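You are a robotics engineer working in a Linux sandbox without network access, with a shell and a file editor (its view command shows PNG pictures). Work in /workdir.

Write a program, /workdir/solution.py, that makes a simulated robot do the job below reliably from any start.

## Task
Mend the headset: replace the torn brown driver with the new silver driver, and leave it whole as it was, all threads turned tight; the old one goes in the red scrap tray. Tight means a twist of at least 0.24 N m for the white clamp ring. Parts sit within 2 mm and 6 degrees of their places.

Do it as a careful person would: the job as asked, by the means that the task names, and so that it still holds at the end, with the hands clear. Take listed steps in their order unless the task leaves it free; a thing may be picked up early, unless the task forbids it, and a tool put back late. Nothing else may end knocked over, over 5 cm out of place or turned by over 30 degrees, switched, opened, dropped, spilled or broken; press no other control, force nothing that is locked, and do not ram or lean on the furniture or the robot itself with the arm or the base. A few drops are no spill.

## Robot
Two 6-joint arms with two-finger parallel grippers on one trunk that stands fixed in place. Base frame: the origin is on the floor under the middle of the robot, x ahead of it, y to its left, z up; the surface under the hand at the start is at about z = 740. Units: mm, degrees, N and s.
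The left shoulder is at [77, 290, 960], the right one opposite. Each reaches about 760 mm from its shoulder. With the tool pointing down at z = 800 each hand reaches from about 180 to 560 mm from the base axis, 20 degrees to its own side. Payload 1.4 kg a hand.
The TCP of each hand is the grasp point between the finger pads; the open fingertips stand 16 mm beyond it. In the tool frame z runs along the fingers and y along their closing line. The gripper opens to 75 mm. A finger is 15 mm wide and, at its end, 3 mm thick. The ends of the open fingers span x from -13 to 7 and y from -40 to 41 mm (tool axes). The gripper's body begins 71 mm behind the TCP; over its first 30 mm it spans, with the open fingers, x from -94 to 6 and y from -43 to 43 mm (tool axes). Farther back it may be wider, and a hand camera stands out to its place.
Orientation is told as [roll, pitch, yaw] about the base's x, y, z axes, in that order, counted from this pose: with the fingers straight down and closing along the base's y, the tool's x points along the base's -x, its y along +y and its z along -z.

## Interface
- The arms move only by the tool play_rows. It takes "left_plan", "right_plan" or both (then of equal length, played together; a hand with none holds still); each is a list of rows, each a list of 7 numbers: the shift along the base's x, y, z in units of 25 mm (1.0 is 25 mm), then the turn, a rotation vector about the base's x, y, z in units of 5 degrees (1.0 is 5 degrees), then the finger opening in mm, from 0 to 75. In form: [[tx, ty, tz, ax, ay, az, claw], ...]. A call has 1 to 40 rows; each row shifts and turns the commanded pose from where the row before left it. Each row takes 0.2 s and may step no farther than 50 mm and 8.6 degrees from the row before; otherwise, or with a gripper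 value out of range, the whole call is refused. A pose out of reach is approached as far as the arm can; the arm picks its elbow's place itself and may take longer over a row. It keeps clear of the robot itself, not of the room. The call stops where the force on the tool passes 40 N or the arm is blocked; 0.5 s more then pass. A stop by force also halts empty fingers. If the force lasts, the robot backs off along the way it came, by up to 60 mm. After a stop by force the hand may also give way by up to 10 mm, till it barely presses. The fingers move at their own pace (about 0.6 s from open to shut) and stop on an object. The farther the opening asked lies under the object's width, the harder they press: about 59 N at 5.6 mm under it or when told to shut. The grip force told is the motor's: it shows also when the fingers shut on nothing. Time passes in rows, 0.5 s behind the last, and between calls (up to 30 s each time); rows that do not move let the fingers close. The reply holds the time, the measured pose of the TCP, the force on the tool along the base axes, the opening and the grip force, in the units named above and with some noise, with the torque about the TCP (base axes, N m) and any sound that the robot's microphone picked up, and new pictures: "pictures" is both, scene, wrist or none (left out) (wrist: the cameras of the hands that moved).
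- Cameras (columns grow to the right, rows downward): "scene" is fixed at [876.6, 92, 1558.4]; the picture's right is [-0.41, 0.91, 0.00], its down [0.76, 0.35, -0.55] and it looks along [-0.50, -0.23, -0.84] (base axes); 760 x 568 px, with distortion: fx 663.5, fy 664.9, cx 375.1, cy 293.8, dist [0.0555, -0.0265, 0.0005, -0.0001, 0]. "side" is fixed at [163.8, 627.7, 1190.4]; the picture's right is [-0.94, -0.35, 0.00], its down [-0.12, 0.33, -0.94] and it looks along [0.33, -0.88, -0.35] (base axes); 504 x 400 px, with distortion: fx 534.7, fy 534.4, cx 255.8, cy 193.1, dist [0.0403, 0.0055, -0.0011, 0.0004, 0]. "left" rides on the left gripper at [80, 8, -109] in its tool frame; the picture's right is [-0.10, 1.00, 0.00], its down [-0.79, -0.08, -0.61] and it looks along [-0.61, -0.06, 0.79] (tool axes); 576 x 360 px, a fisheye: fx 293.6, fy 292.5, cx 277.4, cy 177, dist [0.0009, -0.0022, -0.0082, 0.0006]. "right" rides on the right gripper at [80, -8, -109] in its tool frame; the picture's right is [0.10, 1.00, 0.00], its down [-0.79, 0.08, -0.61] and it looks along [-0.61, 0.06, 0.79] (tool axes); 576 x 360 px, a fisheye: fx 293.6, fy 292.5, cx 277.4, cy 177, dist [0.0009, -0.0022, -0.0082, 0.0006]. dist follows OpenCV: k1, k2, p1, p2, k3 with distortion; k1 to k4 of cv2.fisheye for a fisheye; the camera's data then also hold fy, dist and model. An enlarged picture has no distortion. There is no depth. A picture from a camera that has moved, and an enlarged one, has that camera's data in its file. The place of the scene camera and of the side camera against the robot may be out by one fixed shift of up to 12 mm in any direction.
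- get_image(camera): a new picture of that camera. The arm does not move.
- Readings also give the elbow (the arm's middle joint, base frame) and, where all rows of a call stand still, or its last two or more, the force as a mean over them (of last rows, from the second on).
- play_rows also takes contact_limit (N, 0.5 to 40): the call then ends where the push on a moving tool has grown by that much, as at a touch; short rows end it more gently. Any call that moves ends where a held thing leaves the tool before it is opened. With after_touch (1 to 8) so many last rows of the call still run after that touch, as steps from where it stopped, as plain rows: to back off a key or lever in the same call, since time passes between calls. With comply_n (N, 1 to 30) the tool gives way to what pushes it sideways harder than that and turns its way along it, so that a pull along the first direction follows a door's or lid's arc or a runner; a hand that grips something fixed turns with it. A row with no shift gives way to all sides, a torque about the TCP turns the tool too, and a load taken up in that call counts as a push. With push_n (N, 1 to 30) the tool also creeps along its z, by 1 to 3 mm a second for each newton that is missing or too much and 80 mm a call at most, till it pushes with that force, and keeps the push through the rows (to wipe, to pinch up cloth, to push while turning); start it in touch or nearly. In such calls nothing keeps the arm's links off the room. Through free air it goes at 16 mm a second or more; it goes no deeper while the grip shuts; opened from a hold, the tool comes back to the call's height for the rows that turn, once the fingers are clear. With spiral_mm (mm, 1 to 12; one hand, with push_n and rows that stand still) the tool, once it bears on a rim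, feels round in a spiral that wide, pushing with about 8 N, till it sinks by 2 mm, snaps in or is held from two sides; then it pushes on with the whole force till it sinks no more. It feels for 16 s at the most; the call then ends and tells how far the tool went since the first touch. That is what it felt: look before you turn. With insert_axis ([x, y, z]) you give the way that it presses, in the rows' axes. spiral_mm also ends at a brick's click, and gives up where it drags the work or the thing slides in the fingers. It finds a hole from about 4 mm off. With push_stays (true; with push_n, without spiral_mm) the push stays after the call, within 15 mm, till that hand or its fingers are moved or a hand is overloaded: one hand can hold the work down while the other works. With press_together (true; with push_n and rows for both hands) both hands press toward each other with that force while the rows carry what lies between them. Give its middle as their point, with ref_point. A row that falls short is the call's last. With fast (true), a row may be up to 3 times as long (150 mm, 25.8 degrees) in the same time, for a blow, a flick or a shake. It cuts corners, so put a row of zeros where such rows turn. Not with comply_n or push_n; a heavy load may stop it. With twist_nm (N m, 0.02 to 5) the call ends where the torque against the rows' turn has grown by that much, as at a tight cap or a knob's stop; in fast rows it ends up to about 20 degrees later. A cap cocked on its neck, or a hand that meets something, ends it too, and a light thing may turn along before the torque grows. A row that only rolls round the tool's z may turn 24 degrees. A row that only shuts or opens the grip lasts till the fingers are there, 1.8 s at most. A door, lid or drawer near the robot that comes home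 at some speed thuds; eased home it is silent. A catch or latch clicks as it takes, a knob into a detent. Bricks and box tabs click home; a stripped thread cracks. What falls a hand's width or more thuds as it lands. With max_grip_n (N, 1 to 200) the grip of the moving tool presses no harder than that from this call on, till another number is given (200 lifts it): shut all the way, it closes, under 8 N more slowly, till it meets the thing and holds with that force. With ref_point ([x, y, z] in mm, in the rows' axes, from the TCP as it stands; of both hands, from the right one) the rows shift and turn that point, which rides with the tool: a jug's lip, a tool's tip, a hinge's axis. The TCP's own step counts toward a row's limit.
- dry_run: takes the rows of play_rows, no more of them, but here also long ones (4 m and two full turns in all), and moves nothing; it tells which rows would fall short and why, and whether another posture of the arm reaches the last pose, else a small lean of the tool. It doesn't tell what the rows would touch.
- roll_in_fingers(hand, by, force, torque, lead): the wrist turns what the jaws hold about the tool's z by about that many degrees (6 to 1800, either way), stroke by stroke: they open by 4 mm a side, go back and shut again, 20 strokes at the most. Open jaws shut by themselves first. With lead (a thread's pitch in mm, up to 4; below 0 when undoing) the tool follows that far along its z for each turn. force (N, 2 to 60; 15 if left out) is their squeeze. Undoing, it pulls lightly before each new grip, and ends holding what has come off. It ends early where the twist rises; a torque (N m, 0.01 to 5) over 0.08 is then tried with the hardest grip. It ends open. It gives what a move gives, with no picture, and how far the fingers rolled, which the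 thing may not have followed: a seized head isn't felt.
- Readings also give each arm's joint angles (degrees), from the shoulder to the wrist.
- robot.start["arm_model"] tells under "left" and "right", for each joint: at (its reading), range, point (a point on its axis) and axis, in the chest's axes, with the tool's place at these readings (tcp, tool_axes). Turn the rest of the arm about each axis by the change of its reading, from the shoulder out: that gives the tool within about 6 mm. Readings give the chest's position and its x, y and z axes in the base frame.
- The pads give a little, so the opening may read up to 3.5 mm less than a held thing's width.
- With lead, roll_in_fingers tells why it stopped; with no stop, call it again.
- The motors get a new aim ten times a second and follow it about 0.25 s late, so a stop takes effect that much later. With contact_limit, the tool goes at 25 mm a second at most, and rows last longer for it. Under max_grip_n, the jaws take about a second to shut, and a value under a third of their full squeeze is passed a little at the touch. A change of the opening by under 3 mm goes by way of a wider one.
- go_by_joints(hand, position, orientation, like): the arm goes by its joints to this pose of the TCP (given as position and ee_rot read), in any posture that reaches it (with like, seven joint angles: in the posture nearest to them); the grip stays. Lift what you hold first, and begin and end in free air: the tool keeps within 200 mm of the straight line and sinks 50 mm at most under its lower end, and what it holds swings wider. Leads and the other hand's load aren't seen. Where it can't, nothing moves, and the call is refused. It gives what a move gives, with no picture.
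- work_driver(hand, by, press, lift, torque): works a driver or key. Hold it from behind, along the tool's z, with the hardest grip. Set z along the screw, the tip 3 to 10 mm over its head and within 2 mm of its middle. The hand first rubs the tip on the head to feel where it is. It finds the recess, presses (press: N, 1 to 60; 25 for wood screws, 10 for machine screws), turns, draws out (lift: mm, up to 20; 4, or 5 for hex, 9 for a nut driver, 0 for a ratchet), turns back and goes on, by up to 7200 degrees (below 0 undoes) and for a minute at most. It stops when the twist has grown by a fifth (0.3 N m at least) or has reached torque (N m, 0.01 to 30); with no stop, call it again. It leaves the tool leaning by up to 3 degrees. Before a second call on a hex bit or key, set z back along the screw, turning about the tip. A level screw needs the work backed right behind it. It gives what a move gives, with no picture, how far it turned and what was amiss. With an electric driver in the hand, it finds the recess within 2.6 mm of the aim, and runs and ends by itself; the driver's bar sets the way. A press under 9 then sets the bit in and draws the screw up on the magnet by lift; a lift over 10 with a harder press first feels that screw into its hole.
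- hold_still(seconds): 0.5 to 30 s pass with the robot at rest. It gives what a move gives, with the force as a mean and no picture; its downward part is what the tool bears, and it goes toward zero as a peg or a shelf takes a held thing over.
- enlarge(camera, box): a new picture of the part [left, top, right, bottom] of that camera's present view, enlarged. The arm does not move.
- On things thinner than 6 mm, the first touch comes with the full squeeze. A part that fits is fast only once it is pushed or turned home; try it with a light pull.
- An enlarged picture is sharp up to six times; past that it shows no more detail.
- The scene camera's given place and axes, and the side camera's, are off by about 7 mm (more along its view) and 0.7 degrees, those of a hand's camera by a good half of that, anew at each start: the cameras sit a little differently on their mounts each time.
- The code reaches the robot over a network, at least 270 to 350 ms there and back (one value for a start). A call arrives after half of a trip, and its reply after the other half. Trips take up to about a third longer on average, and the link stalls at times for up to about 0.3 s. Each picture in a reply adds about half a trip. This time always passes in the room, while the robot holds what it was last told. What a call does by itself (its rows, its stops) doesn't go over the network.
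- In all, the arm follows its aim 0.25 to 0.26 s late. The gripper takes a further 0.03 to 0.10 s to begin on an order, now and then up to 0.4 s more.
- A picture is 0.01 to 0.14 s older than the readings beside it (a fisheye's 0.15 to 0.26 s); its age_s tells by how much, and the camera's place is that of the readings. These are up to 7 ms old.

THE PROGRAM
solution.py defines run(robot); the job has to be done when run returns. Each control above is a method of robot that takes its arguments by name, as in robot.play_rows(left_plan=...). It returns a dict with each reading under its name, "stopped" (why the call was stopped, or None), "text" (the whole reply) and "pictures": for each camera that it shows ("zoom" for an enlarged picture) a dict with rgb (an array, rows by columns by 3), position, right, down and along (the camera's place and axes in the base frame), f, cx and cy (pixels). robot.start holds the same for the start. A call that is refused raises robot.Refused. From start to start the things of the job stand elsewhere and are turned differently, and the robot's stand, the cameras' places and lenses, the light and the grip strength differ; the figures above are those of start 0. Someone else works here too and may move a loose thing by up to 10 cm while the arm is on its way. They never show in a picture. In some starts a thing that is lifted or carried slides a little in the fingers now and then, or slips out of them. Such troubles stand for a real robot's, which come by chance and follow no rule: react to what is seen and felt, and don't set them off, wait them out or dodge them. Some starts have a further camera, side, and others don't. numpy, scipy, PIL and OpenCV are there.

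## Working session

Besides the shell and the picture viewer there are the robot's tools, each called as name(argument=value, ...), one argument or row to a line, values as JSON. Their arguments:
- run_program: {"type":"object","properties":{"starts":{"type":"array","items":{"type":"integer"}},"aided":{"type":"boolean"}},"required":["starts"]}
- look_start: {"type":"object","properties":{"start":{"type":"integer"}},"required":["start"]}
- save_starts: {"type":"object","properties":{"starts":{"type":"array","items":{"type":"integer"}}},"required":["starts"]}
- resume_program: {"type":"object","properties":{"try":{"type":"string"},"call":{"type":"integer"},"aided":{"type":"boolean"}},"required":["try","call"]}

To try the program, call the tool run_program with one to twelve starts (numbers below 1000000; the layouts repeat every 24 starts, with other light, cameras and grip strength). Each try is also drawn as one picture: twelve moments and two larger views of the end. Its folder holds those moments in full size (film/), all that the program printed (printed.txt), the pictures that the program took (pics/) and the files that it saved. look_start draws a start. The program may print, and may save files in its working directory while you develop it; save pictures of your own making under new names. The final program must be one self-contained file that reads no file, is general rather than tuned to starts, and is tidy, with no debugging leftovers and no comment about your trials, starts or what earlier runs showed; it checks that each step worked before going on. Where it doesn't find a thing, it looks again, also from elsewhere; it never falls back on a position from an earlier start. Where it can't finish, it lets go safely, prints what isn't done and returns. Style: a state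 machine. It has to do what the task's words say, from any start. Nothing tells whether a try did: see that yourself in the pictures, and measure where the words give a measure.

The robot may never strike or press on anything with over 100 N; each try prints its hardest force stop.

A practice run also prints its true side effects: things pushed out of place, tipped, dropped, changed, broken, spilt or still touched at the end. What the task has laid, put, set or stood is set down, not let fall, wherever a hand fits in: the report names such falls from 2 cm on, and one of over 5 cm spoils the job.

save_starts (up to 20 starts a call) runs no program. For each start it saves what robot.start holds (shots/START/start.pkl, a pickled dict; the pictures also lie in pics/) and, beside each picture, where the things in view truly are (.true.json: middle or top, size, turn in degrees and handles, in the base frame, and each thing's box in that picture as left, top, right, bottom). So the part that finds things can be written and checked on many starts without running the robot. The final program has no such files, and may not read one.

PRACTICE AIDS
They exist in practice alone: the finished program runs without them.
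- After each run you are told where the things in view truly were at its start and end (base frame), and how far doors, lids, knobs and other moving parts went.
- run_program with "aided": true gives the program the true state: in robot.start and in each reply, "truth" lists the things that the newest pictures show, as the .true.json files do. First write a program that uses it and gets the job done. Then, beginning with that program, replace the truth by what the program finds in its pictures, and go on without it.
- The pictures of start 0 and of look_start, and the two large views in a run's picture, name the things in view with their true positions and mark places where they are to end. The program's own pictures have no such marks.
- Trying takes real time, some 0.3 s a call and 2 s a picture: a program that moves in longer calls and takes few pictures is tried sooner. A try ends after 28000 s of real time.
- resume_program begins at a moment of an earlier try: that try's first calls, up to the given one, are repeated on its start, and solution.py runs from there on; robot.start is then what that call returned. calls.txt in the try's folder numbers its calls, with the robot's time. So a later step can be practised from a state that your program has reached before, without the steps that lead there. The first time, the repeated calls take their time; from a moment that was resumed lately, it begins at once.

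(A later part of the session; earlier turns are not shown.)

```bash
cd /workdir/dev; sed -n 520,960p src/d_job.py
```

```text
        def snapped():
            return part is PAD and was_loose and self.pad_fast

        grip = self.close_on(hand, part, see, axes, self.tilt, part.depth, tolerance=1.2 if part in DRIVERS else 2.5)
        gripped = hand.tip
        if part is PAD:
            hand.nudge(2 * UP, -3 * hand.ahead)
        hand.ease_up(7 if part is PAD else 4, until=snapped)
        came = not snapped() and self.cup_stays(hand, part)
        if part is PAD:
            self.heard.append("pop" if came else "snap")
        if came:
            hand.grip = grip
            self.on_cup.remove(part)
            return True
        if part is PAD:
            hand.look()
            self.see_held(hand, grip)
            gripped = at(self.nest, PAD.seat) - axes @ grip.offset
            hand.align(gripped, axes)
            hand.centre(gripped, 1.5)
        hand.descend(gripped - 2 * UP, stall=20)
        self.let_go(hand, part.opening, part.seat + 14)
        return False

    @staticmethod
    def let_go(hand, opening, height):
        hand.relax(0.7)
        hand.grip = None
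        hand.open(min(opening, FULL_OPENING))
        hand.rise_to(height, pace=6)

    # -- carrying

    def carry(self, hand, top, yaw, above):
        """Bring the held part over the place for its top, passing over the headset."""
        grip = hand.grip
        axes = attitude(yaw, grip.tilt)
        offset = axes @ grip.offset
        over = max([HEADSET_HEIGHT, *(part.seat for part in self.on_cup)])
        clearance = over + 8 + grip.part.height + grip.droop - offset[2]
        self.rest(self.other(hand))
        hand.ease_up(clearance + 4 - hand.tip[2])
        hand.hover(top - offset + (above + grip.droop) * UP, axes, clearance)
        if not hand.holds:
            raise Setback(f"the {grip.part.name} has slipped")
        return axes

    @staticmethod
    def hide_held(hand):
        part, top = hand.grip.part, hand.tip + hand.axes @ hand.grip.offset
        hand.view.hide(np.vstack([top + (part.radius + 4) * CIRCLE + z * UP for z in (3, -part.height - 3)]))

    def lower_and_release(self, hand, top, axes):
        """Stand the held part where its top is to be and let go of it."""
        grip, part = hand.grip, hand.grip.part
        goal = top + grip.droop * UP - axes @ grip.offset
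        hand.align(goal, axes)
        hand.descend(goal, above=9)
        hand.look()
        hand.descend(goal - 0.5 * UP, stall=4)
        if hand.tip[2] > goal[2] + 6:
            hand.look()
            self.see_held(hand, grip)
        self.room.mark(top, part.radius + 3, False)
        reached = hand.tip + hand.axes @ grip.offset
        if reached[2] > top[2] + grip.droop + 6:
            raise Setback(f"something lies under the {part.name}")
        (self.lost if part.upright else self.places)[part.kind] = at(reached, top[2])
        self.let_go(hand, part.opening - 2, top[2] + 18)

    def put_down(self, hand, cost, allowed=lambda place: True):
        """Set the held part down on the bare spot that costs least."""
        part, tilt = hand.grip.part, hand.grip.tilt
        wanted = part.aside + part.opening / 2 + 10
        for _ in range(4):
            spot = self.room.spot(part.radius + 7, wanted, cost,
                                  lambda place: hand.reaches_out(at(place, part.height), tilt) and allowed(place))
            top, room = at(spot, part.height), self.room.clearance(spot)
            axes = self.carry(hand, top, hand.outward(spot), above=28)
            self.hide_held(hand)
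            self.room.revise(hand.view, spot, wanted)
            if self.room.clearance(spot) >= min(room, wanted - 8):
                return self.lower_and_release(hand, top, axes)
        raise Setback(f"no spot stays free for the {part.name}")

    def park(self, hand):
        """Set the held part down near the cup, on the hand's own side."""
        side = np.sign(hand.pivot[1] - self.other(hand).pivot[1])
        self.put_down(hand, lambda place: apart(place, self.cup) + 0.5 * max(apart(place, hand.pivot), 280)
                      + 300 * (side * (place[1] - self.cup[1]) < 60))

    def pass_on(self, hand, taker, tilt):
        """Set the held part down where the taker reaches it with this tilt, and neither arm has to stretch."""
        part, start = hand.grip.part, hand.tip
        self.put_down(hand,
                      lambda place: max(apart(place, each.pivot) for each in self.hands) + 0.3 * apart(place, start),
                      lambda place: taker.reaches_out(at(place, part.height + 15), tilt))

    def fetch(self, hand, part, least_tilt, most_tilt, depth):
        """Take up a loose part with a tilt in this range; it is first moved nearer if need be."""
        top = self.find(part)
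        if hand.least_tilt(top) > most_tilt:
            self.survey()
            bearer, tilt = self.nearest_hand(top)
            self.pick_up(bearer, part, tilt, max(part.depth, 0.4 * part.height))
            self.pass_on(bearer, hand, least_tilt)
            top = self.find(part)
        self.pick_up(hand, part, max(least_tilt, hand.least_tilt(top)), depth)

    # -- putting together

    def put_on(self, part, rise=0.0):
        """Fetch a part, lower it onto the cup and let go of it."""
        hand = self.worker
        self.fetch(hand, part, self.tilt, max(self.tilt, MOST_SEATING_TILT), part.depth)
        if part in DRIVERS and not 2 < (hand.axes @ hand.grip.offset)[2] < 6:
            self.places[part] = hand.tip + hand.axes @ hand.grip.offset
            self.let_go(hand, part.opening, TRAVEL_HEIGHT)
            raise Setback("the fingers sit too deep or too high on the driver")

        def goal():
            self.see_cup(hand)
            self.see_held(hand, hand.grip)
            if hand.grip.lean > 4.5:
                raise Setback(f"the {part.name} does not sit level in the fingers")
            return at(self.cup, part.seat + rise) - axes @ hand.grip.offset

        for _ in range(3):
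            axes = self.carry(hand, at(self.cup, part.seat + rise), hand.outward(self.cup), above=part.entry + 20)
            aim = goal()
            hand.align(aim, axes)
            hand.descend(aim, above=part.entry + 5)
            hand.look()
            aim = goal()
            hand.descend(aim, above=part.entry)
            hand.look()
            hand.centre(aim, 1.5 if part is PAD else 0.8)
            hand.descend(aim, stall=5)
            hand.look()
            goal()
            if self.is_down_on_cup(hand):
                return self.leave_on_cup(hand)
        raise Setback(f"the {part.name} does not go down into its place")

    def is_down_on_cup(self, hand):
        """Whether the held part is in its place.  Lifted from there, ring and pad might take the headset along."""
        part, top = hand.grip.part, hand.tip + hand.axes @ hand.grip.offset
        across, above = {PAD: (5, 6), RING: (4, THREAD_RISE + 2.4)}.get(part, (1.6, 2.4))
        return apart(top, self.cup) < across and top[2] < part.seat + above

    def leave_on_cup(self, hand):
        part = hand.grip.part
        self.on_cup.add(part)
        self.let_go(hand, part.width + (20 if part is PAD else 9), part.seat + 18)

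    def seating(self, part, yaw):
        """How far a part on the cup is from its seat, in mm and in degrees."""
        self.worker.claw = FULL_OPENING
        self.hover_over_cup(part, yaw)
        seen = self.see_on_cup(self.worker, part)
        if seen is None:
            self.lose(part, self.cup, "is not seen on the cup")
        return np.array([apart(seen.at_height(part.seat), self.cup), seen.lean])

    def sits(self, part, limits):
        """Whether a part's seating is within these limits; before work is undone, it is looked at again."""
        return any(np.all(self.seating(part, yaw) < limits) for yaw in (0, 30, -30))

    def press_pad(self, yaw):
        """Push the pad home with both open fingers on its crest."""
        hand = self.worker
        hand.claw = 72
        axes = self.hover_over_cup(PAD, yaw)
        goal = at(self.cup, PAD.seat - 10)
        hand.align(goal, axes)
        hand.descend(goal, stall=4)
        for _ in range(3):
            hand.nudge(-9 * UP, pace=3)
        hand.rise_to(PAD.seat + 12)

    def stroke_span(self):
        """How far to either side of straight outward the worker can turn over the cup."""
        hand, tip = self.worker, at(self.cup, RING.seat - RING.depth)
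        spans = range(80, 10, -10)
        return next((span for span in spans if all(hand.reaches(tip, hand.outward(tip) + side * span, self.tilt, 25)
                                                   for side in (-1, 1))), 20)

    def stroke(self, direction, step, done=lambda: False):
        """Grip the ring and turn it by one stroke of the wrist, or until done(); gives the angle."""
        hand, span = self.worker, self.stroke_span()
        hand.claw = RING.opening
        axes = self.hover_over_cup(RING, -direction * span)
        if self.see_on_cup(hand, RING) is None:
            raise Setback("the clamp ring is not seen on the cup")
        goal = at(self.cup, RING.seat - RING.depth + 1)
        hand.align(goal, axes)
        hand.descend(goal, above=RING.depth + 6)
        hand.look()
        hand.centre(goal, 2.5)
        hand.descend(goal, stall=6)
        if hand.tip[2] > goal[2] + 3 or apart(hand.tip, goal) > 4:
            raise Setback("the fingers do not get round the clamp ring")
        hand.relax(0.5)
        hand.shut(40)
        if abs(hand.opening - RING.width) > 3:
            raise Setback(f"the fingers read {hand.opening:.1f} mm on the clamp ring")
        start = hand.yaw
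        hand.nudge(-10 * UP, pace=5)
        count = int(np.ceil(2 * span / step))
        with suppress(GripLost):
            for _ in range(count):
                hand.nudge(np.zeros(3), direction * 2 * span / count * UP)
                if done():
                    break
        angle = abs(wrap(hand.yaw - start))
        self.let_go(hand, RING.opening, RING.seat + 12)
        return angle


# ---------------------------------------------------------------- the job

class Job(Bench):
    """The state machine: each state does a step, checks it and returns the next state.

    A state that meets a setback is followed by the state recover, and then taken up again.
    """

    TRIES = 10

    def __init__(self, robot):
        super().__init__(robot)
        self.interrupted = None
        self.tries = Counter()
        self.unscrewed, self.to_unscrew = 0.0, THREAD_TURN
        self.done = {"take the torn driver out": False, "put the torn driver in the tray": False,
                     "fit the new driver": False, "fit the grille": False,
                     "tighten the clamp ring": False, "fit the ear pad": False}

    def run(self):
        state = self.get_bearings
        while state is not None:
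            name = state.__name__.replace("_", " ")
            self.tries[name] += 1
            if self.tries[name] > self.TRIES:
                print(f"Giving up at: {name}")
                break
            try:
                print(name)
                state = state()
            except (Setback, self.robot.Refused) as setback:
                print(f"  setback: {setback}")
                self.interrupted = self.interrupted if state == self.recover else state
                state = self.recover
        for hand in self.hands if self.located else ():
            self.withdraw(hand)
        missing = [step for step, done in self.done.items() if not done]
        print("Not done: " + "; ".join(missing) if missing else "The headset is mended.")

    def empty(self, hand):
        """Set down what a hand still holds, open it and lift it clear."""
        if hand.grip and not hand.holds:
            self.lost[hand.grip.part.kind], hand.grip = hand.tip, None
        if hand.grip and self.is_down_on_cup(hand):
            self.leave_on_cup(hand)
        if hand.grip:
            self.park(hand)
        height = STRAY_HEIGHT if self.lost else TRAVEL_HEIGHT
        if hand.tip[2] < height - 2:
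            self.let_go(hand, max(hand.claw, hand.opening + 10), height)

    def withdraw(self, hand):
        """Leave the hand empty and clear of the work; what finds no spot is lowered where it is."""
        with suppress(Setback, self.robot.Refused):
            self.empty(hand)
        with suppress(Setback, self.robot.Refused):
            if hand.grip:
                hand.descend(at(hand.tip, 0), stall=4)
                self.let_go(hand, hand.grip.part.opening, STRAY_HEIGHT)
            self.rest(hand)

    # -- states

    def recover(self):
        for hand in self.hands if self.located else ():
            self.empty(hand)
        if OLD_DRIVER in self.lost and self.tray and self.tray_is_filled():
            del self.lost[OLD_DRIVER]
            self.interrupted = self.check_tray
        for part in list(self.lost):
            self.retrieve(part)
        del self.tries["recover"]
        return self.interrupted

    def get_bearings(self):
        if not self.located:
            self.locate_hands()
        for hand in self.hands:
            self.rest(hand)
        for hand in self.hands:
            if hand.look():
                self.room.add(hand.view)
        self.square_up()
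        pad = first(self.spy(hand, PAD, PAD.seat, HEADSET_LOOKS) for hand in self.overviews(np.zeros(3)))
        if pad is None:
            raise Setback("the headset is not to be seen")
        self.cup = at(pad, 0)
        self.worker, self.tilt = self.nearest_hand(at(self.cup, 35))
        self.helper = self.other(self.worker)
        return self.loosen_pad

    def loosen_pad(self):
        for _ in range(4):
            if PAD in self.on_cup and self.pad_fast:
                self.pry_pad()
        return self.take_pad_off

    def remove(self, part):
        """Take a part off the cup and set it aside, unless it is off; tells whether it is off now."""
        if part in self.on_cup and self.take_off(part):
            self.park(self.worker)
        return part not in self.on_cup

    def take_pad_off(self):
        return self.unscrew_ring if self.remove(PAD) else self.loosen_pad

    def unscrew_ring(self):
        while RING in self.on_cup and self.unscrewed < self.to_unscrew:
            self.unscrewed += max(self.stroke(+1, 180), 20)
        return self.take_ring_off

    def take_ring_off(self):
        if self.remove(RING):
            return self.fit_grille if self.done["fit the new driver"] else self.take_grille_off
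        self.to_unscrew = self.unscrewed + 100
        return self.unscrew_ring

    def take_grille_off(self):
        if not self.remove(GRILLE):
            raise Setback("the grille sticks")
        return self.take_old_driver_out

    def take_old_driver_out(self):
        if OLD_DRIVER in self.on_cup:
            if not self.take_off(OLD_DRIVER):
                raise Setback("the torn driver sticks")
            self.pass_on(self.worker, self.helper, MOST_SEATING_TILT)
        self.done["take the torn driver out"] = True
        return self.scrap_old_driver

    def scrap_old_driver(self):
        self.find_tray()
        height = (TRAY_FLOOR + OLD_DRIVER.height) * UP
        hand, tilt = self.nearest_hand(self.tray.middle + height)
        self.fetch(hand, OLD_DRIVER, tilt, tilt + 14, 0.4 * OLD_DRIVER.height)
        for _ in range(3):
            middle = self.tray.middle
            axes = self.carry(hand, middle + height, hand.outward(middle), above=34)
            self.hide_held(hand)
            tray = find_tray(hand.view)
            if tray is None:
                break
            self.tray = tray
            if apart(tray.middle, middle) < 10:
                self.lower_and_release(hand, tray.middle + height, axes)
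                return self.check_tray
        raise Setback("the scrap tray is no longer where it was")

    def check_tray(self):
        if self.tray_is_filled():
            self.done["put the torn driver in the tray"] = True
            return self.fit_new_driver
        self.places.pop(OLD_DRIVER, None)
        self.lost[OLD_DRIVER], self.interrupted = self.tray.middle, self.scrap_old_driver
        return self.recover

    def fit(self, part, limits, rise=0.0):
        """Put a part on the cup unless it sits there; one that sits badly is taken off again.

        A ring that does not come off has taken the thread, and is judged when it has been tightened.
        """
        if part not in self.on_cup:
            self.put_on(part, rise)
        if not self.sits(part, limits) and (self.remove(part) or part is not RING):
            raise Setback(f"the {part.name} did not sit in its place")

    def fit_new_driver(self):
        self.fit(NEW_DRIVER, limits=(1.6, 3.5))
        self.done["fit the new driver"] = True
        return self.fit_grille

    def fit_grille(self):
        self.fit(GRILLE, limits=(2.0, 2.5))
        self.done["fit the grille"] = True
        return self.set_ring_on

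    def set_ring_on(self):
        self.fit(RING, limits=(THREAD_RISE + 3, 5), rise=THREAD_RISE)
        return self.tighten_ring

    def tighten_ring(self):
        hand, twists, turned = self.worker, [], 0.0

        def tight():
            running = np.clip(np.median(twists), 0.05, 0.35) if twists else 0.15
            return bool(twists) and twists[-1] > running + TIGHT_TWIST

        def feel():
            twists.append(hand.twist)
            return tight()

        if RING not in self.on_cup:
            return self.set_ring_on
        while not tight() and turned < 1400:
            turned += max(self.stroke(-1, 40 if turned < 420 else 10, feel), 20)
        if tight() and self.sits(RING, (1.6, 3)):
            self.done["tighten the clamp ring"] = True
            return self.fit_pad
        print("  the clamp ring has not gone down tight; it is taken off again")
        self.unscrewed, self.to_unscrew = 0.0, min(turned, THREAD_TURN) + 100
        return self.unscrew_ring

    def fit_pad(self):
        if PAD not in self.on_cup:
            self.put_on(PAD)
        for yaw in (0, 45, -45):
            if not self.pad_fast:
                self.press_pad(yaw)
        if not self.pad_fast and self.remove(PAD):
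            raise Setback("the ear pad has not gone home")
        if not self.sits(PAD, (2.5, 3)):
            self.pry_pad()
            self.remove(PAD)
            raise Setback("the ear pad sat askew")
        self.done["fit the ear pad"] = True
        return None


def run(robot):
    Job(robot).run()
```

```bash
cd /workdir/dev; cat src/b_hand.py; cat b3.py; cat bench.py
```

```text
# ---------------------------------------------------------------- the hands

TIP = np.array([1.5, 0.0, 14.5])
WRIST_TO_TIP = 235.0
FULL_OPENING = 75.0
LEAST_TILT = 12
REST_HEIGHT = 215
ELBOW_ROOM = 215
RISING_LAG = np.array([0.5, 0.42])   # degrees by which shoulder and elbow trail their command on the way up

# Corners of one finger in tool axes, with y counted from its gripping face.
FINGER_CORNERS = np.array([[6.99, 0, 14.68], [-4.14, 0, 14.46], [7.04, 2.83, 14.0], [7.24, 7.5, -12.94],
                           [7.59, 16.02, -34.02], [-28.53, 0, -14.37], [8, 24, -54], [-62, 0, -54]])
FINGER_EDGES = [(4, 3), (3, 2), (0, 1), (1, 5)]


def finger(side, opening):
    return (FINGER_CORNERS + [0, opening / 2, 0]) * [1, side, 1]


def fit_fingers(views, opening, change, windows):
    """How the camera must be nudged, in tool axes, for the fingers' edges to match these views."""
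    points, directions, sides = [], [], []
    for side in (-1, 1):
        corners = finger(side, opening)
        for a, b in FINGER_EDGES:
            length = np.linalg.norm(corners[b] - corners[a])
            for share in np.linspace(0.1, 0.9, int(length)):
                points.append(corners[a] + share * (corners[b] - corners[a]))
                directions.append((corners[b] - corners[a]) / length)
                sides.append([side])
    points, directions = np.array(points), np.array(directions)
    greys = [cv2.GaussianBlur(view.rgb.astype(np.float32).mean(2), (0, 0), 0.6) for view in views]
    doubt = np.array([0.17, 0.17, 0.17, 5, 5, 5])
    for window in windows:
        edges = []
        for view, grey in zip(views, greys):
            scale = view.focal[0] / 300
            pixels, _, normals = line_normals(view.nudged(change), points, directions)
            normals = normals * sides
            offsets = np.arange(-window * scale, window * scale + 0.01, 0.25)
            across = pixels[:, None] + offsets[:, None] * normals[:, None]
            step = 0.75 * normals[:, None]
            peak = (sample(grey, across + step) - sample(grey, across - step)).argmax(1)
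            seen = pixels + offsets[peak, None] * normals
            inside, outside = sample(grey, seen - 3 * normals), sample(grey, seen + 3 * normals)
            found = (peak > 0) & (peak < len(offsets) - 1) & (inside > 0) & (outside > 1.8 * inside)
            edges.append((view, points[found], seen[found], normals[found] / scale ** 0.5))

        def residuals(change):
            misses = [((view.nudged(change).project(p) - seen) * normals).sum(1) for view, p, seen, normals in edges]
            return np.r_[robust(np.concatenate(misses) / (0.15 * window)), change / doubt]

        change = least_squares(residuals, change, x_scale=[0.5, 0.5, 0.5, 1, 1, 1]).x
    return change


class Hand:
    """One arm, steered by the middle of its finger ends (the tip) in the mat's frame."""

    def __init__(self, robot, name, heard):
        self.robot, self.name, self.heard = robot, name, heard
        self.side = 1 if name == "left" else -1
        self.over_mat = True
        self.kinematics = Kinematics(robot.start, name)
        self.read(robot.start)
        self.aim_tcp, self.aim_tool = self.tcp, self.tool
        self.claw = FULL_OPENING
        self.grip = None
        self.reach_known = {}
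        self.keep_off = None
        self.view = View(robot.start["pictures"][name])
        self.mat_colour = self.view.mat_colour
        self.mount_axes = self.tool.T @ self.view.axes
        self.mount_place = self.tool.T @ (self.view.position - self.tcp)

    def read(self, reply):
        self.tcp = np.array(reply[f"{self.name}_position"], float)
        self.tool = Rotation.from_euler("xyz", reply[f"{self.name}_ee_rot"], degrees=True).as_matrix() @ FINGERS_DOWN
        self.joints = [float(angle) for angle in reply[f"{self.name}_joint angles"]]
        self.twist = float(reply[f"{self.name}_wrist_torque"][2])
        self.opening = float(reply[f"{self.name}_gripper_width"])
        self.listen(reply)

    def listen(self, reply):
        self.heard += str(reply.get("heard", "")).replace(",", " ").split()

    def set_mat(self, axes, origin):
        """Take the mat's pose in the base frame; looks correct what follows from it."""
        self.mat_axes, self.mat_origin = axes, origin
        self.skew, self.tip_fix = np.zeros(3), np.zeros(3)

    @contextmanager
    def framed(self, axes, origin):
        """Steer for a while, by the readings alone, in another frame than the mat's."""
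        kept = self.mat_axes, self.mat_origin, self.skew, self.tip_fix
        self.set_mat(axes, origin)
        self.over_mat = False
        try:
            yield
        finally:
            self.mat_axes, self.mat_origin, self.skew, self.tip_fix = kept
            self.over_mat = True

    # The readings are off by a shift and by a skew at the wrist, which swings round with the arm.

    def swing(self, tip, axes):
        return rotation([0, 0, self.outward(tip - WRIST_TO_TIP * axes[:, 2])])

    def read_pose(self):
        return self.mat_axes.T @ (self.read_tip - self.mat_origin), self.mat_axes.T @ self.tool

    def pose(self):
        tip, axes = self.read_pose()
        skewed = rotation(self.swing(tip, axes) @ self.skew) @ axes
        return tip + WRIST_TO_TIP * (skewed - axes)[:, 2] + self.tip_fix, skewed

    def correct(self, tip, axes):
        """Take this as the true pose that goes with the present readings."""
        read_tip, read_axes = self.read_pose()
        self.skew = self.swing(read_tip, read_axes).T @ rotation_vector(axes @ read_axes.T)
        self.tip_fix = self.tip_fix + tip - self.tip

    def readings_for(self, tip, axes):
        """The tip and the tool's axes, in the base frame, that the arm will read in this true pose."""
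        tip = tip - self.tip_fix
        straight = rotation(-self.swing(tip, axes) @ self.skew) @ axes
        tip = tip + WRIST_TO_TIP * (straight - axes)[:, 2]
        return self.mat_axes @ tip + self.mat_origin, self.mat_axes @ straight

    @property
    def read_tip(self):
        return self.tcp + self.tool @ TIP

    @property
    def tip(self):
        return self.pose()[0]

    @property
    def axes(self):
        return self.pose()[1]

    @property
    def axes_fix(self):
        return self.axes @ self.tool.T

    @property
    def yaw(self):
        return heading(self.axes[:, 1]) - 90

    @property
    def ahead(self):
        """The level direction at right angles to the fingers' closing line."""
        return np.cross(self.axes[:, 1], UP)

    @property
    def pivot(self):
        """Where the arm's first axis stands."""
        return self.mat_axes.T @ (self.kinematics.points[0] - self.mat_origin)

    def outward(self, place):
        """The heading in which the arm reaches out to a place."""
        return heading(at(place, 0) - self.pivot)

    def rest_pose(self):
        """Drawn back, up and to its own side, but not beyond the mat, which it overlooks from there."""
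        outmost = heading(self.mat_axes[0]) + 20 * self.side
        for yaw in np.linspace(outmost, self.outward((0, 0)), 20):
            tip = at(self.pivot + 240 * rotation([0, 0, yaw])[:, 0], REST_HEIGHT)
            if abs(tip[1]) < MAT_HALF[1] - 55 and tip[0] < 40:
                break
        return tip, attitude(np.clip(heading(-tip), yaw - 30, yaw + 30), LEAST_TILT)

    def reaches(self, tip, yaw, tilt, headroom=60):
        tip, tool = self.readings_for(tip, attitude(yaw, tilt))
        return all(self.kinematics.reaches(tip - tool @ TIP + lift * UP, tool, bend)
                   for lift, bend in ((0, 42), (headroom, 34)))

    def reaches_out(self, place, tilt):
        """Whether the arm can work at a place, clear of the other arm, with the tool leaning outward."""
        key = (round(apart(place, self.pivot) / 8), round(place[2] / 15), round(tilt))
        if key not in self.reach_known:
            self.reach_known[key] = self.reaches(place, self.outward(place), tilt)
        return self.reach_known[key] and apart(place, self.keep_off) > ELBOW_ROOM

    def least_tilt(self, place):
        return next((tilt for tilt in range(LEAST_TILT, 46, 2) if self.reaches_out(place, tilt)), np.inf)

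    # -- seeing

    def calibrate(self):
        """Find how the camera sits on its mount from the fingers' outlines."""
        wide = self.view.posed(self.mount_axes, self.mount_place)
        change = fit_fingers([wide], self.opening, np.zeros(6), (20, 12, 6, 3, 2))
        ends = [wide.nudged(change).project([2, side * (self.opening / 2 + 3), -3]) for side in (-1, 1)]
        close = [self.enlarge(end, 55).posed(self.mount_axes, self.mount_place) for end in ends]
        mounted = wide.nudged(fit_fingers(close, self.opening, change, (2, 1, 1)))
        self.mount_axes, self.mount_place = mounted.axes, mounted.position

    def enlarge(self, pixel, half):
        height, width = self.view.rgb.shape[:2]
        half = int(np.clip(half, 48, height // 2 - 1))
        x, y = np.clip(pixel, half, [width - half, height - half]).astype(int).tolist()
        reply = self.robot.enlarge(camera=self.name, box=[x - half, y - half, x + half, y + half])
        self.listen(reply)
        return View(reply["pictures"]["zoom"], self.mat_colour)

    def as_mounted(self, view):
        """The view at the camera's present pose, with the fingers marked as hiding what is behind."""
        view = view.posed(self.axes @ self.mount_axes, self.tip + self.axes @ (self.mount_place - TIP))
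        view.clear = np.ones_like(view.light)
        for side in (-1, 1):
            view.hide(self.tip + (finger(side, self.opening) - TIP) @ self.axes.T)
        view.clear = cv2.erode(view.clear, np.ones((5, 5)))
        return view

    def localise(self, view, doubt=28):
        """Correct the hand's pose by the mat in this view; tells whether that worked."""
        guess = self.view = self.as_mounted(view)
        if not self.over_mat:
            return False
        fits = [fit_mat_grid(guess, (24, 12, 6, 3, 2))]
        if guess.position[2] > 230 or fits[0][1] < 80:
            by_outline = fit_mat_grid(fit_mat_outline(guess), (8, 5, 3, 2))
            fits.insert(int(by_outline[1] < 0.8 * fits[0][1]), by_outline)
        for fitted, agreeing in fits:
            axes = fitted.axes @ self.mount_axes.T
            tip = fitted.position - axes @ (self.mount_place - TIP)
            if agreeing >= 40 and np.linalg.norm(tip - self.tip) < doubt:
                self.correct(tip, axes)
                self.view = fitted
                return True
        return False

    def look(self):
        """Localise by a new picture; as that is older than the readings, the arm has to stand still."""
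        for _ in range(3):
            before = self.tcp
            reply = self.play([np.zeros(6)], pictures="wrist")
            if np.linalg.norm(self.tcp - before) < 1:
                break
        return self.localise(View(reply["pictures"][self.name], self.mat_colour))

    def zoom(self, point, radius):
        """An enlarged view of so many mm round a point, from the pose of the last look."""
        return self.as_mounted(self.enlarge(self.view.project(point), radius * self.view.pixels_per_mm(point)))

    # -- moving

    def play(self, steps, **options):
        """Play steps (shift in mm and turn in degrees, base axes) with the present claw order."""
        rows = [[*(step[:3] / 25).tolist(), *(step[3:] / 5).tolist(), float(self.claw)] for step in steps]
        reply = self.robot.play_rows(**{f"{self.name}_plan": rows}, **options)
        self.read(reply)
        shortfall = max(map(float, re.findall(r"short by ([\d.]+) mm", reply["text"])), default=0.0)
        if reply["stopped"] or shortfall > 2:
            reason = reply["stopped"] or "out of reach"
            self.regain_aim()
            raise (GripLost if "left the tool" in reason else Setback)(f"the {self.name} arm was stopped: {reason}")
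        return reply

    def regain_aim(self):
        """After a stop the commanded pose is unknown: command the pose that is read."""
        self.aim_tcp, self.aim_tool = self.tcp, self.tool
        angles = Rotation.from_matrix(self.tool @ FINGERS_DOWN).as_euler("xyz", degrees=True)
        with suppress(self.robot.Refused):
            self.read(self.robot.go_by_joints(hand=self.name, position=self.tcp.tolist(),
                                              orientation=angles.tolist(), like=self.joints))

    def nudge(self, shift, turn=(0, 0, 0), pace=20, rest=0):
        """Shift the commanded tip and turn the tool about it (mat axes), at pace mm a row at most."""
        shift, turn = self.mat_axes @ np.asarray(shift, float), self.axes_fix.T @ np.asarray(turn, float)
        count = int(max(1, np.ceil(np.linalg.norm(shift) / pace), np.ceil(np.linalg.norm(turn) / 6)))
        steps = []
        for _ in range(count):
            tool = rotation(turn / count) @ self.aim_tool
            step = shift / count + (self.aim_tool - tool) @ TIP
            steps.append(np.r_[step, turn / count])
            self.aim_tcp, self.aim_tool = self.aim_tcp + step, tool
        steps += [np.zeros(6)] * rest
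        for start in range(0, len(steps), 40):
            self.play(steps[start:start + 40])

    @property
    def lag(self):
        """How far the tip is read from where it is commanded."""
        return self.mat_axes.T @ (self.read_tip - self.aim_tcp - self.aim_tool @ TIP)

    def move(self, tip, axes, pace=20):
        """Command a pose outright; joint friction leaves the tip up to a centimetre off it."""
        tip, tool = self.readings_for(tip, axes)
        self.nudge(self.mat_axes.T @ (tip - self.aim_tcp - self.aim_tool @ TIP),
                   self.axes_fix @ rotation_vector(tool @ self.aim_tool.T), pace, rest=1)

    def sweep(self, tip, axes):
        """Go to a pose by turning the joints evenly, where the straight way would pass their limits."""
        tip, tool = self.readings_for(tip, axes)
        ends = [self.kinematics.solve(*pose) for pose in ((self.aim_tcp, self.aim_tool), (tip - tool @ TIP, tool))]
        if any(angles is None for angles in ends):
            raise Setback(f"the {self.name} arm does not reach there")
        steps = []
        for angles in np.linspace(*ends, 30)[1:]:
            tcp, tool, _ = self.kinematics.forward(angles)
            steps.append(np.r_[tcp - self.aim_tcp, rotation_vector(tool @ self.aim_tool.T)])
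            self.aim_tcp, self.aim_tool = tcp, tool
        self.play([*steps, np.zeros(6)])

    def relax(self, share):
        """Take back a share of the command's lead downward and round the vertical.

        The rest of the lag is the joints' sag, which would only go on if the command followed it.
        """
        if self.lag[2] > -1:
            twist = UP * (self.axes_fix @ rotation_vector(self.tool @ self.aim_tool.T))
            self.nudge(share * (self.lag[2] + 2) * UP, share * twist)

    def take_up_slack(self):
        """Lead shoulder and elbow through their friction, or a lift would begin with a swing of the wrist alone."""
        jacobian = self.kinematics.forward(np.array(self.joints)[Kinematics.JOINTS])[2]
        lag = np.r_[self.tcp - self.aim_tcp, rotation_vector(self.tool @ self.aim_tool.T)]
        lags = np.linalg.pinv(jacobian) @ (Kinematics.WEIGHTS * lag)
        step = jacobian[:, 1:3] @ np.clip(lags[1:3] - RISING_LAG, -2, 0) / Kinematics.WEIGHTS
        self.aim_tcp, self.aim_tool = self.aim_tcp + step[:3], rotation(step[3:]) @ self.aim_tool
        self.play([step])

    def ease_up(self, distance, until=lambda: False):
        """Rise straight by this much and little more, at first in short steps."""
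        start = self.tip
        self.take_up_slack()
        for _ in range(16):
            risen = self.tip[2] - start[2]
            if risen < distance and not until():
                step = np.clip(distance - risen, 2, max(3, 0.5 * risen))
                self.nudge(at(np.clip(0.5 * (start - self.tip), -2, 2), step), pace=6)

    def rise_to(self, z, pace=10):
        for _ in range(5):
            if self.tip[2] > z - 2:
                return
            self.nudge((z - self.tip[2] + max(self.lag[2], 0) + 5) * UP, pace=pace)
        raise Setback(f"the {self.name} hand does not come up")

    def hover(self, tip, axes, clearance):
        """Travel with the tip over the height clearance, come down to this pose and look."""
        height = max(tip[2] + 16, clearance + 10)
        self.rise_to(clearance)
        self.move(at(tip, height), axes)
        self.nudge((tip[2] - 7 - height) * UP, pace=11, rest=1)
        if not self.look():
            self.nudge(15 * UP, rest=1)
            if not self.look():
                raise Setback(f"the {self.name} hand does not see the mat's grid")

    def align(self, goal, axes):
        """Bring the tip over the goal and the tool to these axes."""
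        for _ in range(4):
            miss, turn = at(goal - self.tip, 0), rotation_vector(axes @ self.axes.T)
            if apart(miss) < 2 and np.linalg.norm(turn[:2]) < 1.2 and abs(turn[2]) < 4:
                break
            self.nudge(0.8 * miss, 0.9 * turn, rest=1)

    def descend(self, goal, above=0.0, stall=12.0):
        """Step down to so far above the goal, steering sideways; False if something is in the way.

        Short steps, all downward, keep the joints' friction on one side, so that the tip lands
        within about a millimetre.
        """
        unanswered = 0.0
        for _ in range(40):
            miss, height = goal - self.tip, self.tip[2]
            left = -miss[2] - above
            if left < (0.6 if above == 0 else 1.5):
                return True
            if unanswered > max(stall, min(1.5 * left, 14)):
                break
            step = min(np.clip(0.35 * -miss[2], 2, 7), 0.8 * left)
            self.nudge([*np.clip(0.5 * miss[:2], -2, 2), -step])
            unanswered = unanswered + step if height - self.tip[2] < min(0.5, 0.3 * step) else 0.0
        return False

    def centre(self, goal, tolerance):
        """Correct sideways until a look shows the tip over the goal."""
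        for _ in range(4):
            if apart(goal, self.tip) < tolerance:
                return True
            for _ in range(4):
                self.nudge(at(np.clip(0.6 * (goal - self.tip), -2.5, 2.5), 0))
                if apart(goal, self.tip) < 0.7 * tolerance:
                    break
            self.look()
        return apart(goal, self.tip) < tolerance

    @property
    def holds(self):
        """Whether the part that was gripped still keeps the fingers apart."""
        return self.opening > self.grip.part.width - 6

    def open(self, width):
        self.claw = width
        self.play([np.zeros(6)] * 4)

    def shut(self, force):
        self.claw = 0
        self.play([np.zeros(6)] * 9, max_grip_n=force)

import bench
from bench import *
P=NEW_DRIVER; F=P.looks.fine_edges
F2=(F[0],Edge((dark,bright),((8.95,-1.3),),(0,70)),F[2])
bench.NAME='new driver'
bench.V={'fine':lambda v,g:match_edges(v,P,g,12,F)}
for r,arc in ((18.15,90),(18.3,90),(18.2,60),(18.35,60)):
    bench.V[f'{r}_{arc}']=lambda v,g,E=F2+(Edge((bright,),((r,0.4),),(0,arc)),):match_edges(v,P,g,12,E)
main()
J,R=pickle.load(open('bench.pk','rb'))
for i,r in zip(J,R):
    if i['held'] and np.ptp([x[1] for x in r.values() if x])>1.5: print(i['file'][8:-4],i['guess'][2],i['held'],*[x and (round(x[1],1),round(float(x[2]),2)) for x in r.values()])
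import pickle,numpy as np,sys,os,sol,dbg
from sol import *
from multiprocessing import Pool
I=pickle.load(open('corpus.pk','rb'))
def brown(view): return warm(view)+view.light
def brown2(view): return warm(view)+0.5*view.light
def chroma(view): return np.clip(view.warmth,0.5,1.2)+0.5*view.light
def od(m,r=(18.35,18.6)): return replace(OLD_DRIVER,looks=replace(OLD_DRIVER.looks,edges=(Edge((m,),((r[0],0.3),),(0,90)),Edge((m,),((r[1],-0.35),),(90,180)))))
V={'warm':lambda v,g:fit_part(v,od(warm),g,12),'brown':lambda v,g:fit_part(v,od(brown,(18.0,18.25)),g,12),'brown2':lambda v,g:fit_part(v,od(brown2,(18.0,18.25)),g,12),'chroma':lambda v,g:fit_part(v,od(chroma,(18.0,18.25)),g,12)}
NAME='torn driver'
def one(i):
    v=dbg.load(sol,i['file']); out={}
    for k,f in V.items():
        r=f(v,i['guess']); out[k]=r and (r.top,r.lean,r.quality,np.degrees(r.axis@at(r.ray,0)/apart(r.ray)))
    return out
def report(J,R):
    for sel,tag in ((lambda i:not i['held'] and i['dist']<200 and i['guess'][2]<30,'mat'),(lambda i:not i['held'] and i['dist']<200 and i['guess'][2]>30,'cup'),(lambda i:i['held'],'held'),(lambda i:i['dist']>=200,'far')):
        for k in R[0]:
            rs=[r[k] for i,r in zip(J,R) if sel(i)]; ok=[r for r in rs if r]
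            if ok: print(f'{tag:5}{k:8} n={len(rs)} none={len(rs)-len(ok)} lean',np.percentile([r[1] for r in ok],[50,90,97,100]),'z',np.percentile([r[0][2] for r in ok],[0,3,50,97,100]),'q',np.percentile([100*r[2] for r in ok],[0,3,10,50]),'bias %.1f'%np.median([r[3] for r in ok]))
def main():
    J=[i for i in I if i['name']==NAME]
    with Pool(2) as p: R=p.map(one,J)
    report(J,R); pickle.dump((J,R),open('bench.pk','wb'))
if __name__=='__main__': main()
```

```bash
cd /workdir/dev; cat b2.py; cat sub.py; cat corpus.py; ls *.py; cat stress.py
```

```text
import bench
from bench import *
def mk(lo,hi,w): return lambda view: np.clip(view.warmth,lo,hi)+w*view.light
bench.V={f'{lo}_{hi}_{w}':(lambda v,g,p=od(mk(lo,hi,w),r):fit_part(v,p,g,12)) for lo,hi,w,r in ((0.5,1.2,0.5,(18.05,18.3)),(0.5,1.2,0.25,(18.1,18.35)),(0.5,1.2,0,(18.15,18.4)),(0.5,1.0,0.25,(18.15,18.4)),(0.6,1.4,0.25,(18.05,18.3)),(0.4,1.2,0.25,(18.15,18.4)))}
main()
J,R=pickle.load(open('bench.pk','rb'))
for i,r in zip(J,R):
    if not r['0.5_1.2_0.25'] or r['0.5_1.2_0.25'][1]>2.5: print(i['file'][8:-4],i['state'],i['guess'],round(i['dist']),i['held'],r['0.5_1.2_0.25'] and np.round(r['0.5_1.2_0.25'][1:3],2))
def sub(p,*pairs):
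    s=open(p).read()
    for a,b in pairs:
        assert s.count(a)==1,(p,a,s.count(a)); s=s.replace(a,b)
    open(p,'w').write(s)
def between(p,a,b,new):
    s=open(p).read(); assert s.count(a)==1,(a,s.count(a)); i=s.index(a); j=s.index(b,i+1); open(p,'w').write(s[:i]+new+s[j:])
import re,glob,pickle,numpy as np,os,sys
def vec(s): return np.array([float(x) for x in s.split()])
W={'ear pad':18.3,'clamp ring':52.6,'grille':43.6,'torn driver':38.8,'new driver':38.8}
items=[]
for f in sorted(glob.glob('../runs/0[4-9]*/log.txt')):
    d=os.path.dirname(f); n=0; state=''; used=set()
    if not glob.glob(d+'/job_0000*'): continue
    txt=open(f).read()
    if 'INJECTED' in txt: txt=txt[:txt.index('INJECTED')]
    for l in txt.split('\n'):
        m=re.search(r'== (\w+)',l)
        if m: state=m.group(1)
        m=re.match(r'\s+\[(\d+)\] look',l)
        if m: n=int(m.group(1))
        m=re.match(r'\s+fit ([a-z ]+): guess=\[(.*?)\]',l)
        if m and m.group(1) in W and state!='recover':
            g=vec(m.group(2)); best=None
            for k in range(n+1,n+4):
                z=f'{d}/v{k:04d}z.pkl'
                if not os.path.exists(z): break
                p=pickle.load(open(z,'rb')); e=np.linalg.norm(p['point']-g+[0,0,4])
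                if best is None or e<best[0]-0.3: best=(e,z,p)
            if best and best[0]<12 and (n,m.group(1)) not in used:
                used.add((n,m.group(1))); p=best[2]; t=re.search(r'top=\[(.*?)\].*lean=([\d.]+)',l)
                items.append(dict(file=best[1],name=m.group(1),guess=g,held=p['opening']<W[m.group(1)]+3,state=state,dist=np.linalg.norm(g-p['position']),old=t and (vec(t.group(1)),float(t.group(2)))))
pickle.dump(items,open('corpus.pk','wb'))
from collections import Counter
print(Counter((i['name'],i['held']) for i in items),len({os.path.dirname(i['file']) for i in items}))
b2.py
b3.py
bench.py
build.py
cal.py
cal2.py
cal3.py
cal4.py
corpus.py
dbg.py
drift.py
e1.py
e2.py
e3.py
e4.py
edge.py
ev.py
fing.py
heap.py
idx.py
kin.py
lean.py
lib0.py
lib1.py
lib2.py
mont.py
ov.py
ov2.py
plot.py
pose0.py
raw.py
see.py
sol.py
sol_055.py
sol_062.py
stress.py
sub.py
t1.py
t2.py
t_bad.py
t_cup.py
t_err.py
t_face.py
t_fit.py
t_g.py
t_ho.py
t_loc.py
t_rev.py
t_room.py
t_s.py
t_search.py
t_shadow.py
t_stay.py
t_stray.py
t_tilt.py
t_tray.py
t_u.py
t_x.py
vm.py
wrap.py
import sys; sys.path.insert(0,'/workdir/dev')
import sol,dbg
dbg.inject(sol,0.25)
def run(robot): dbg.main(sol,robot)
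```

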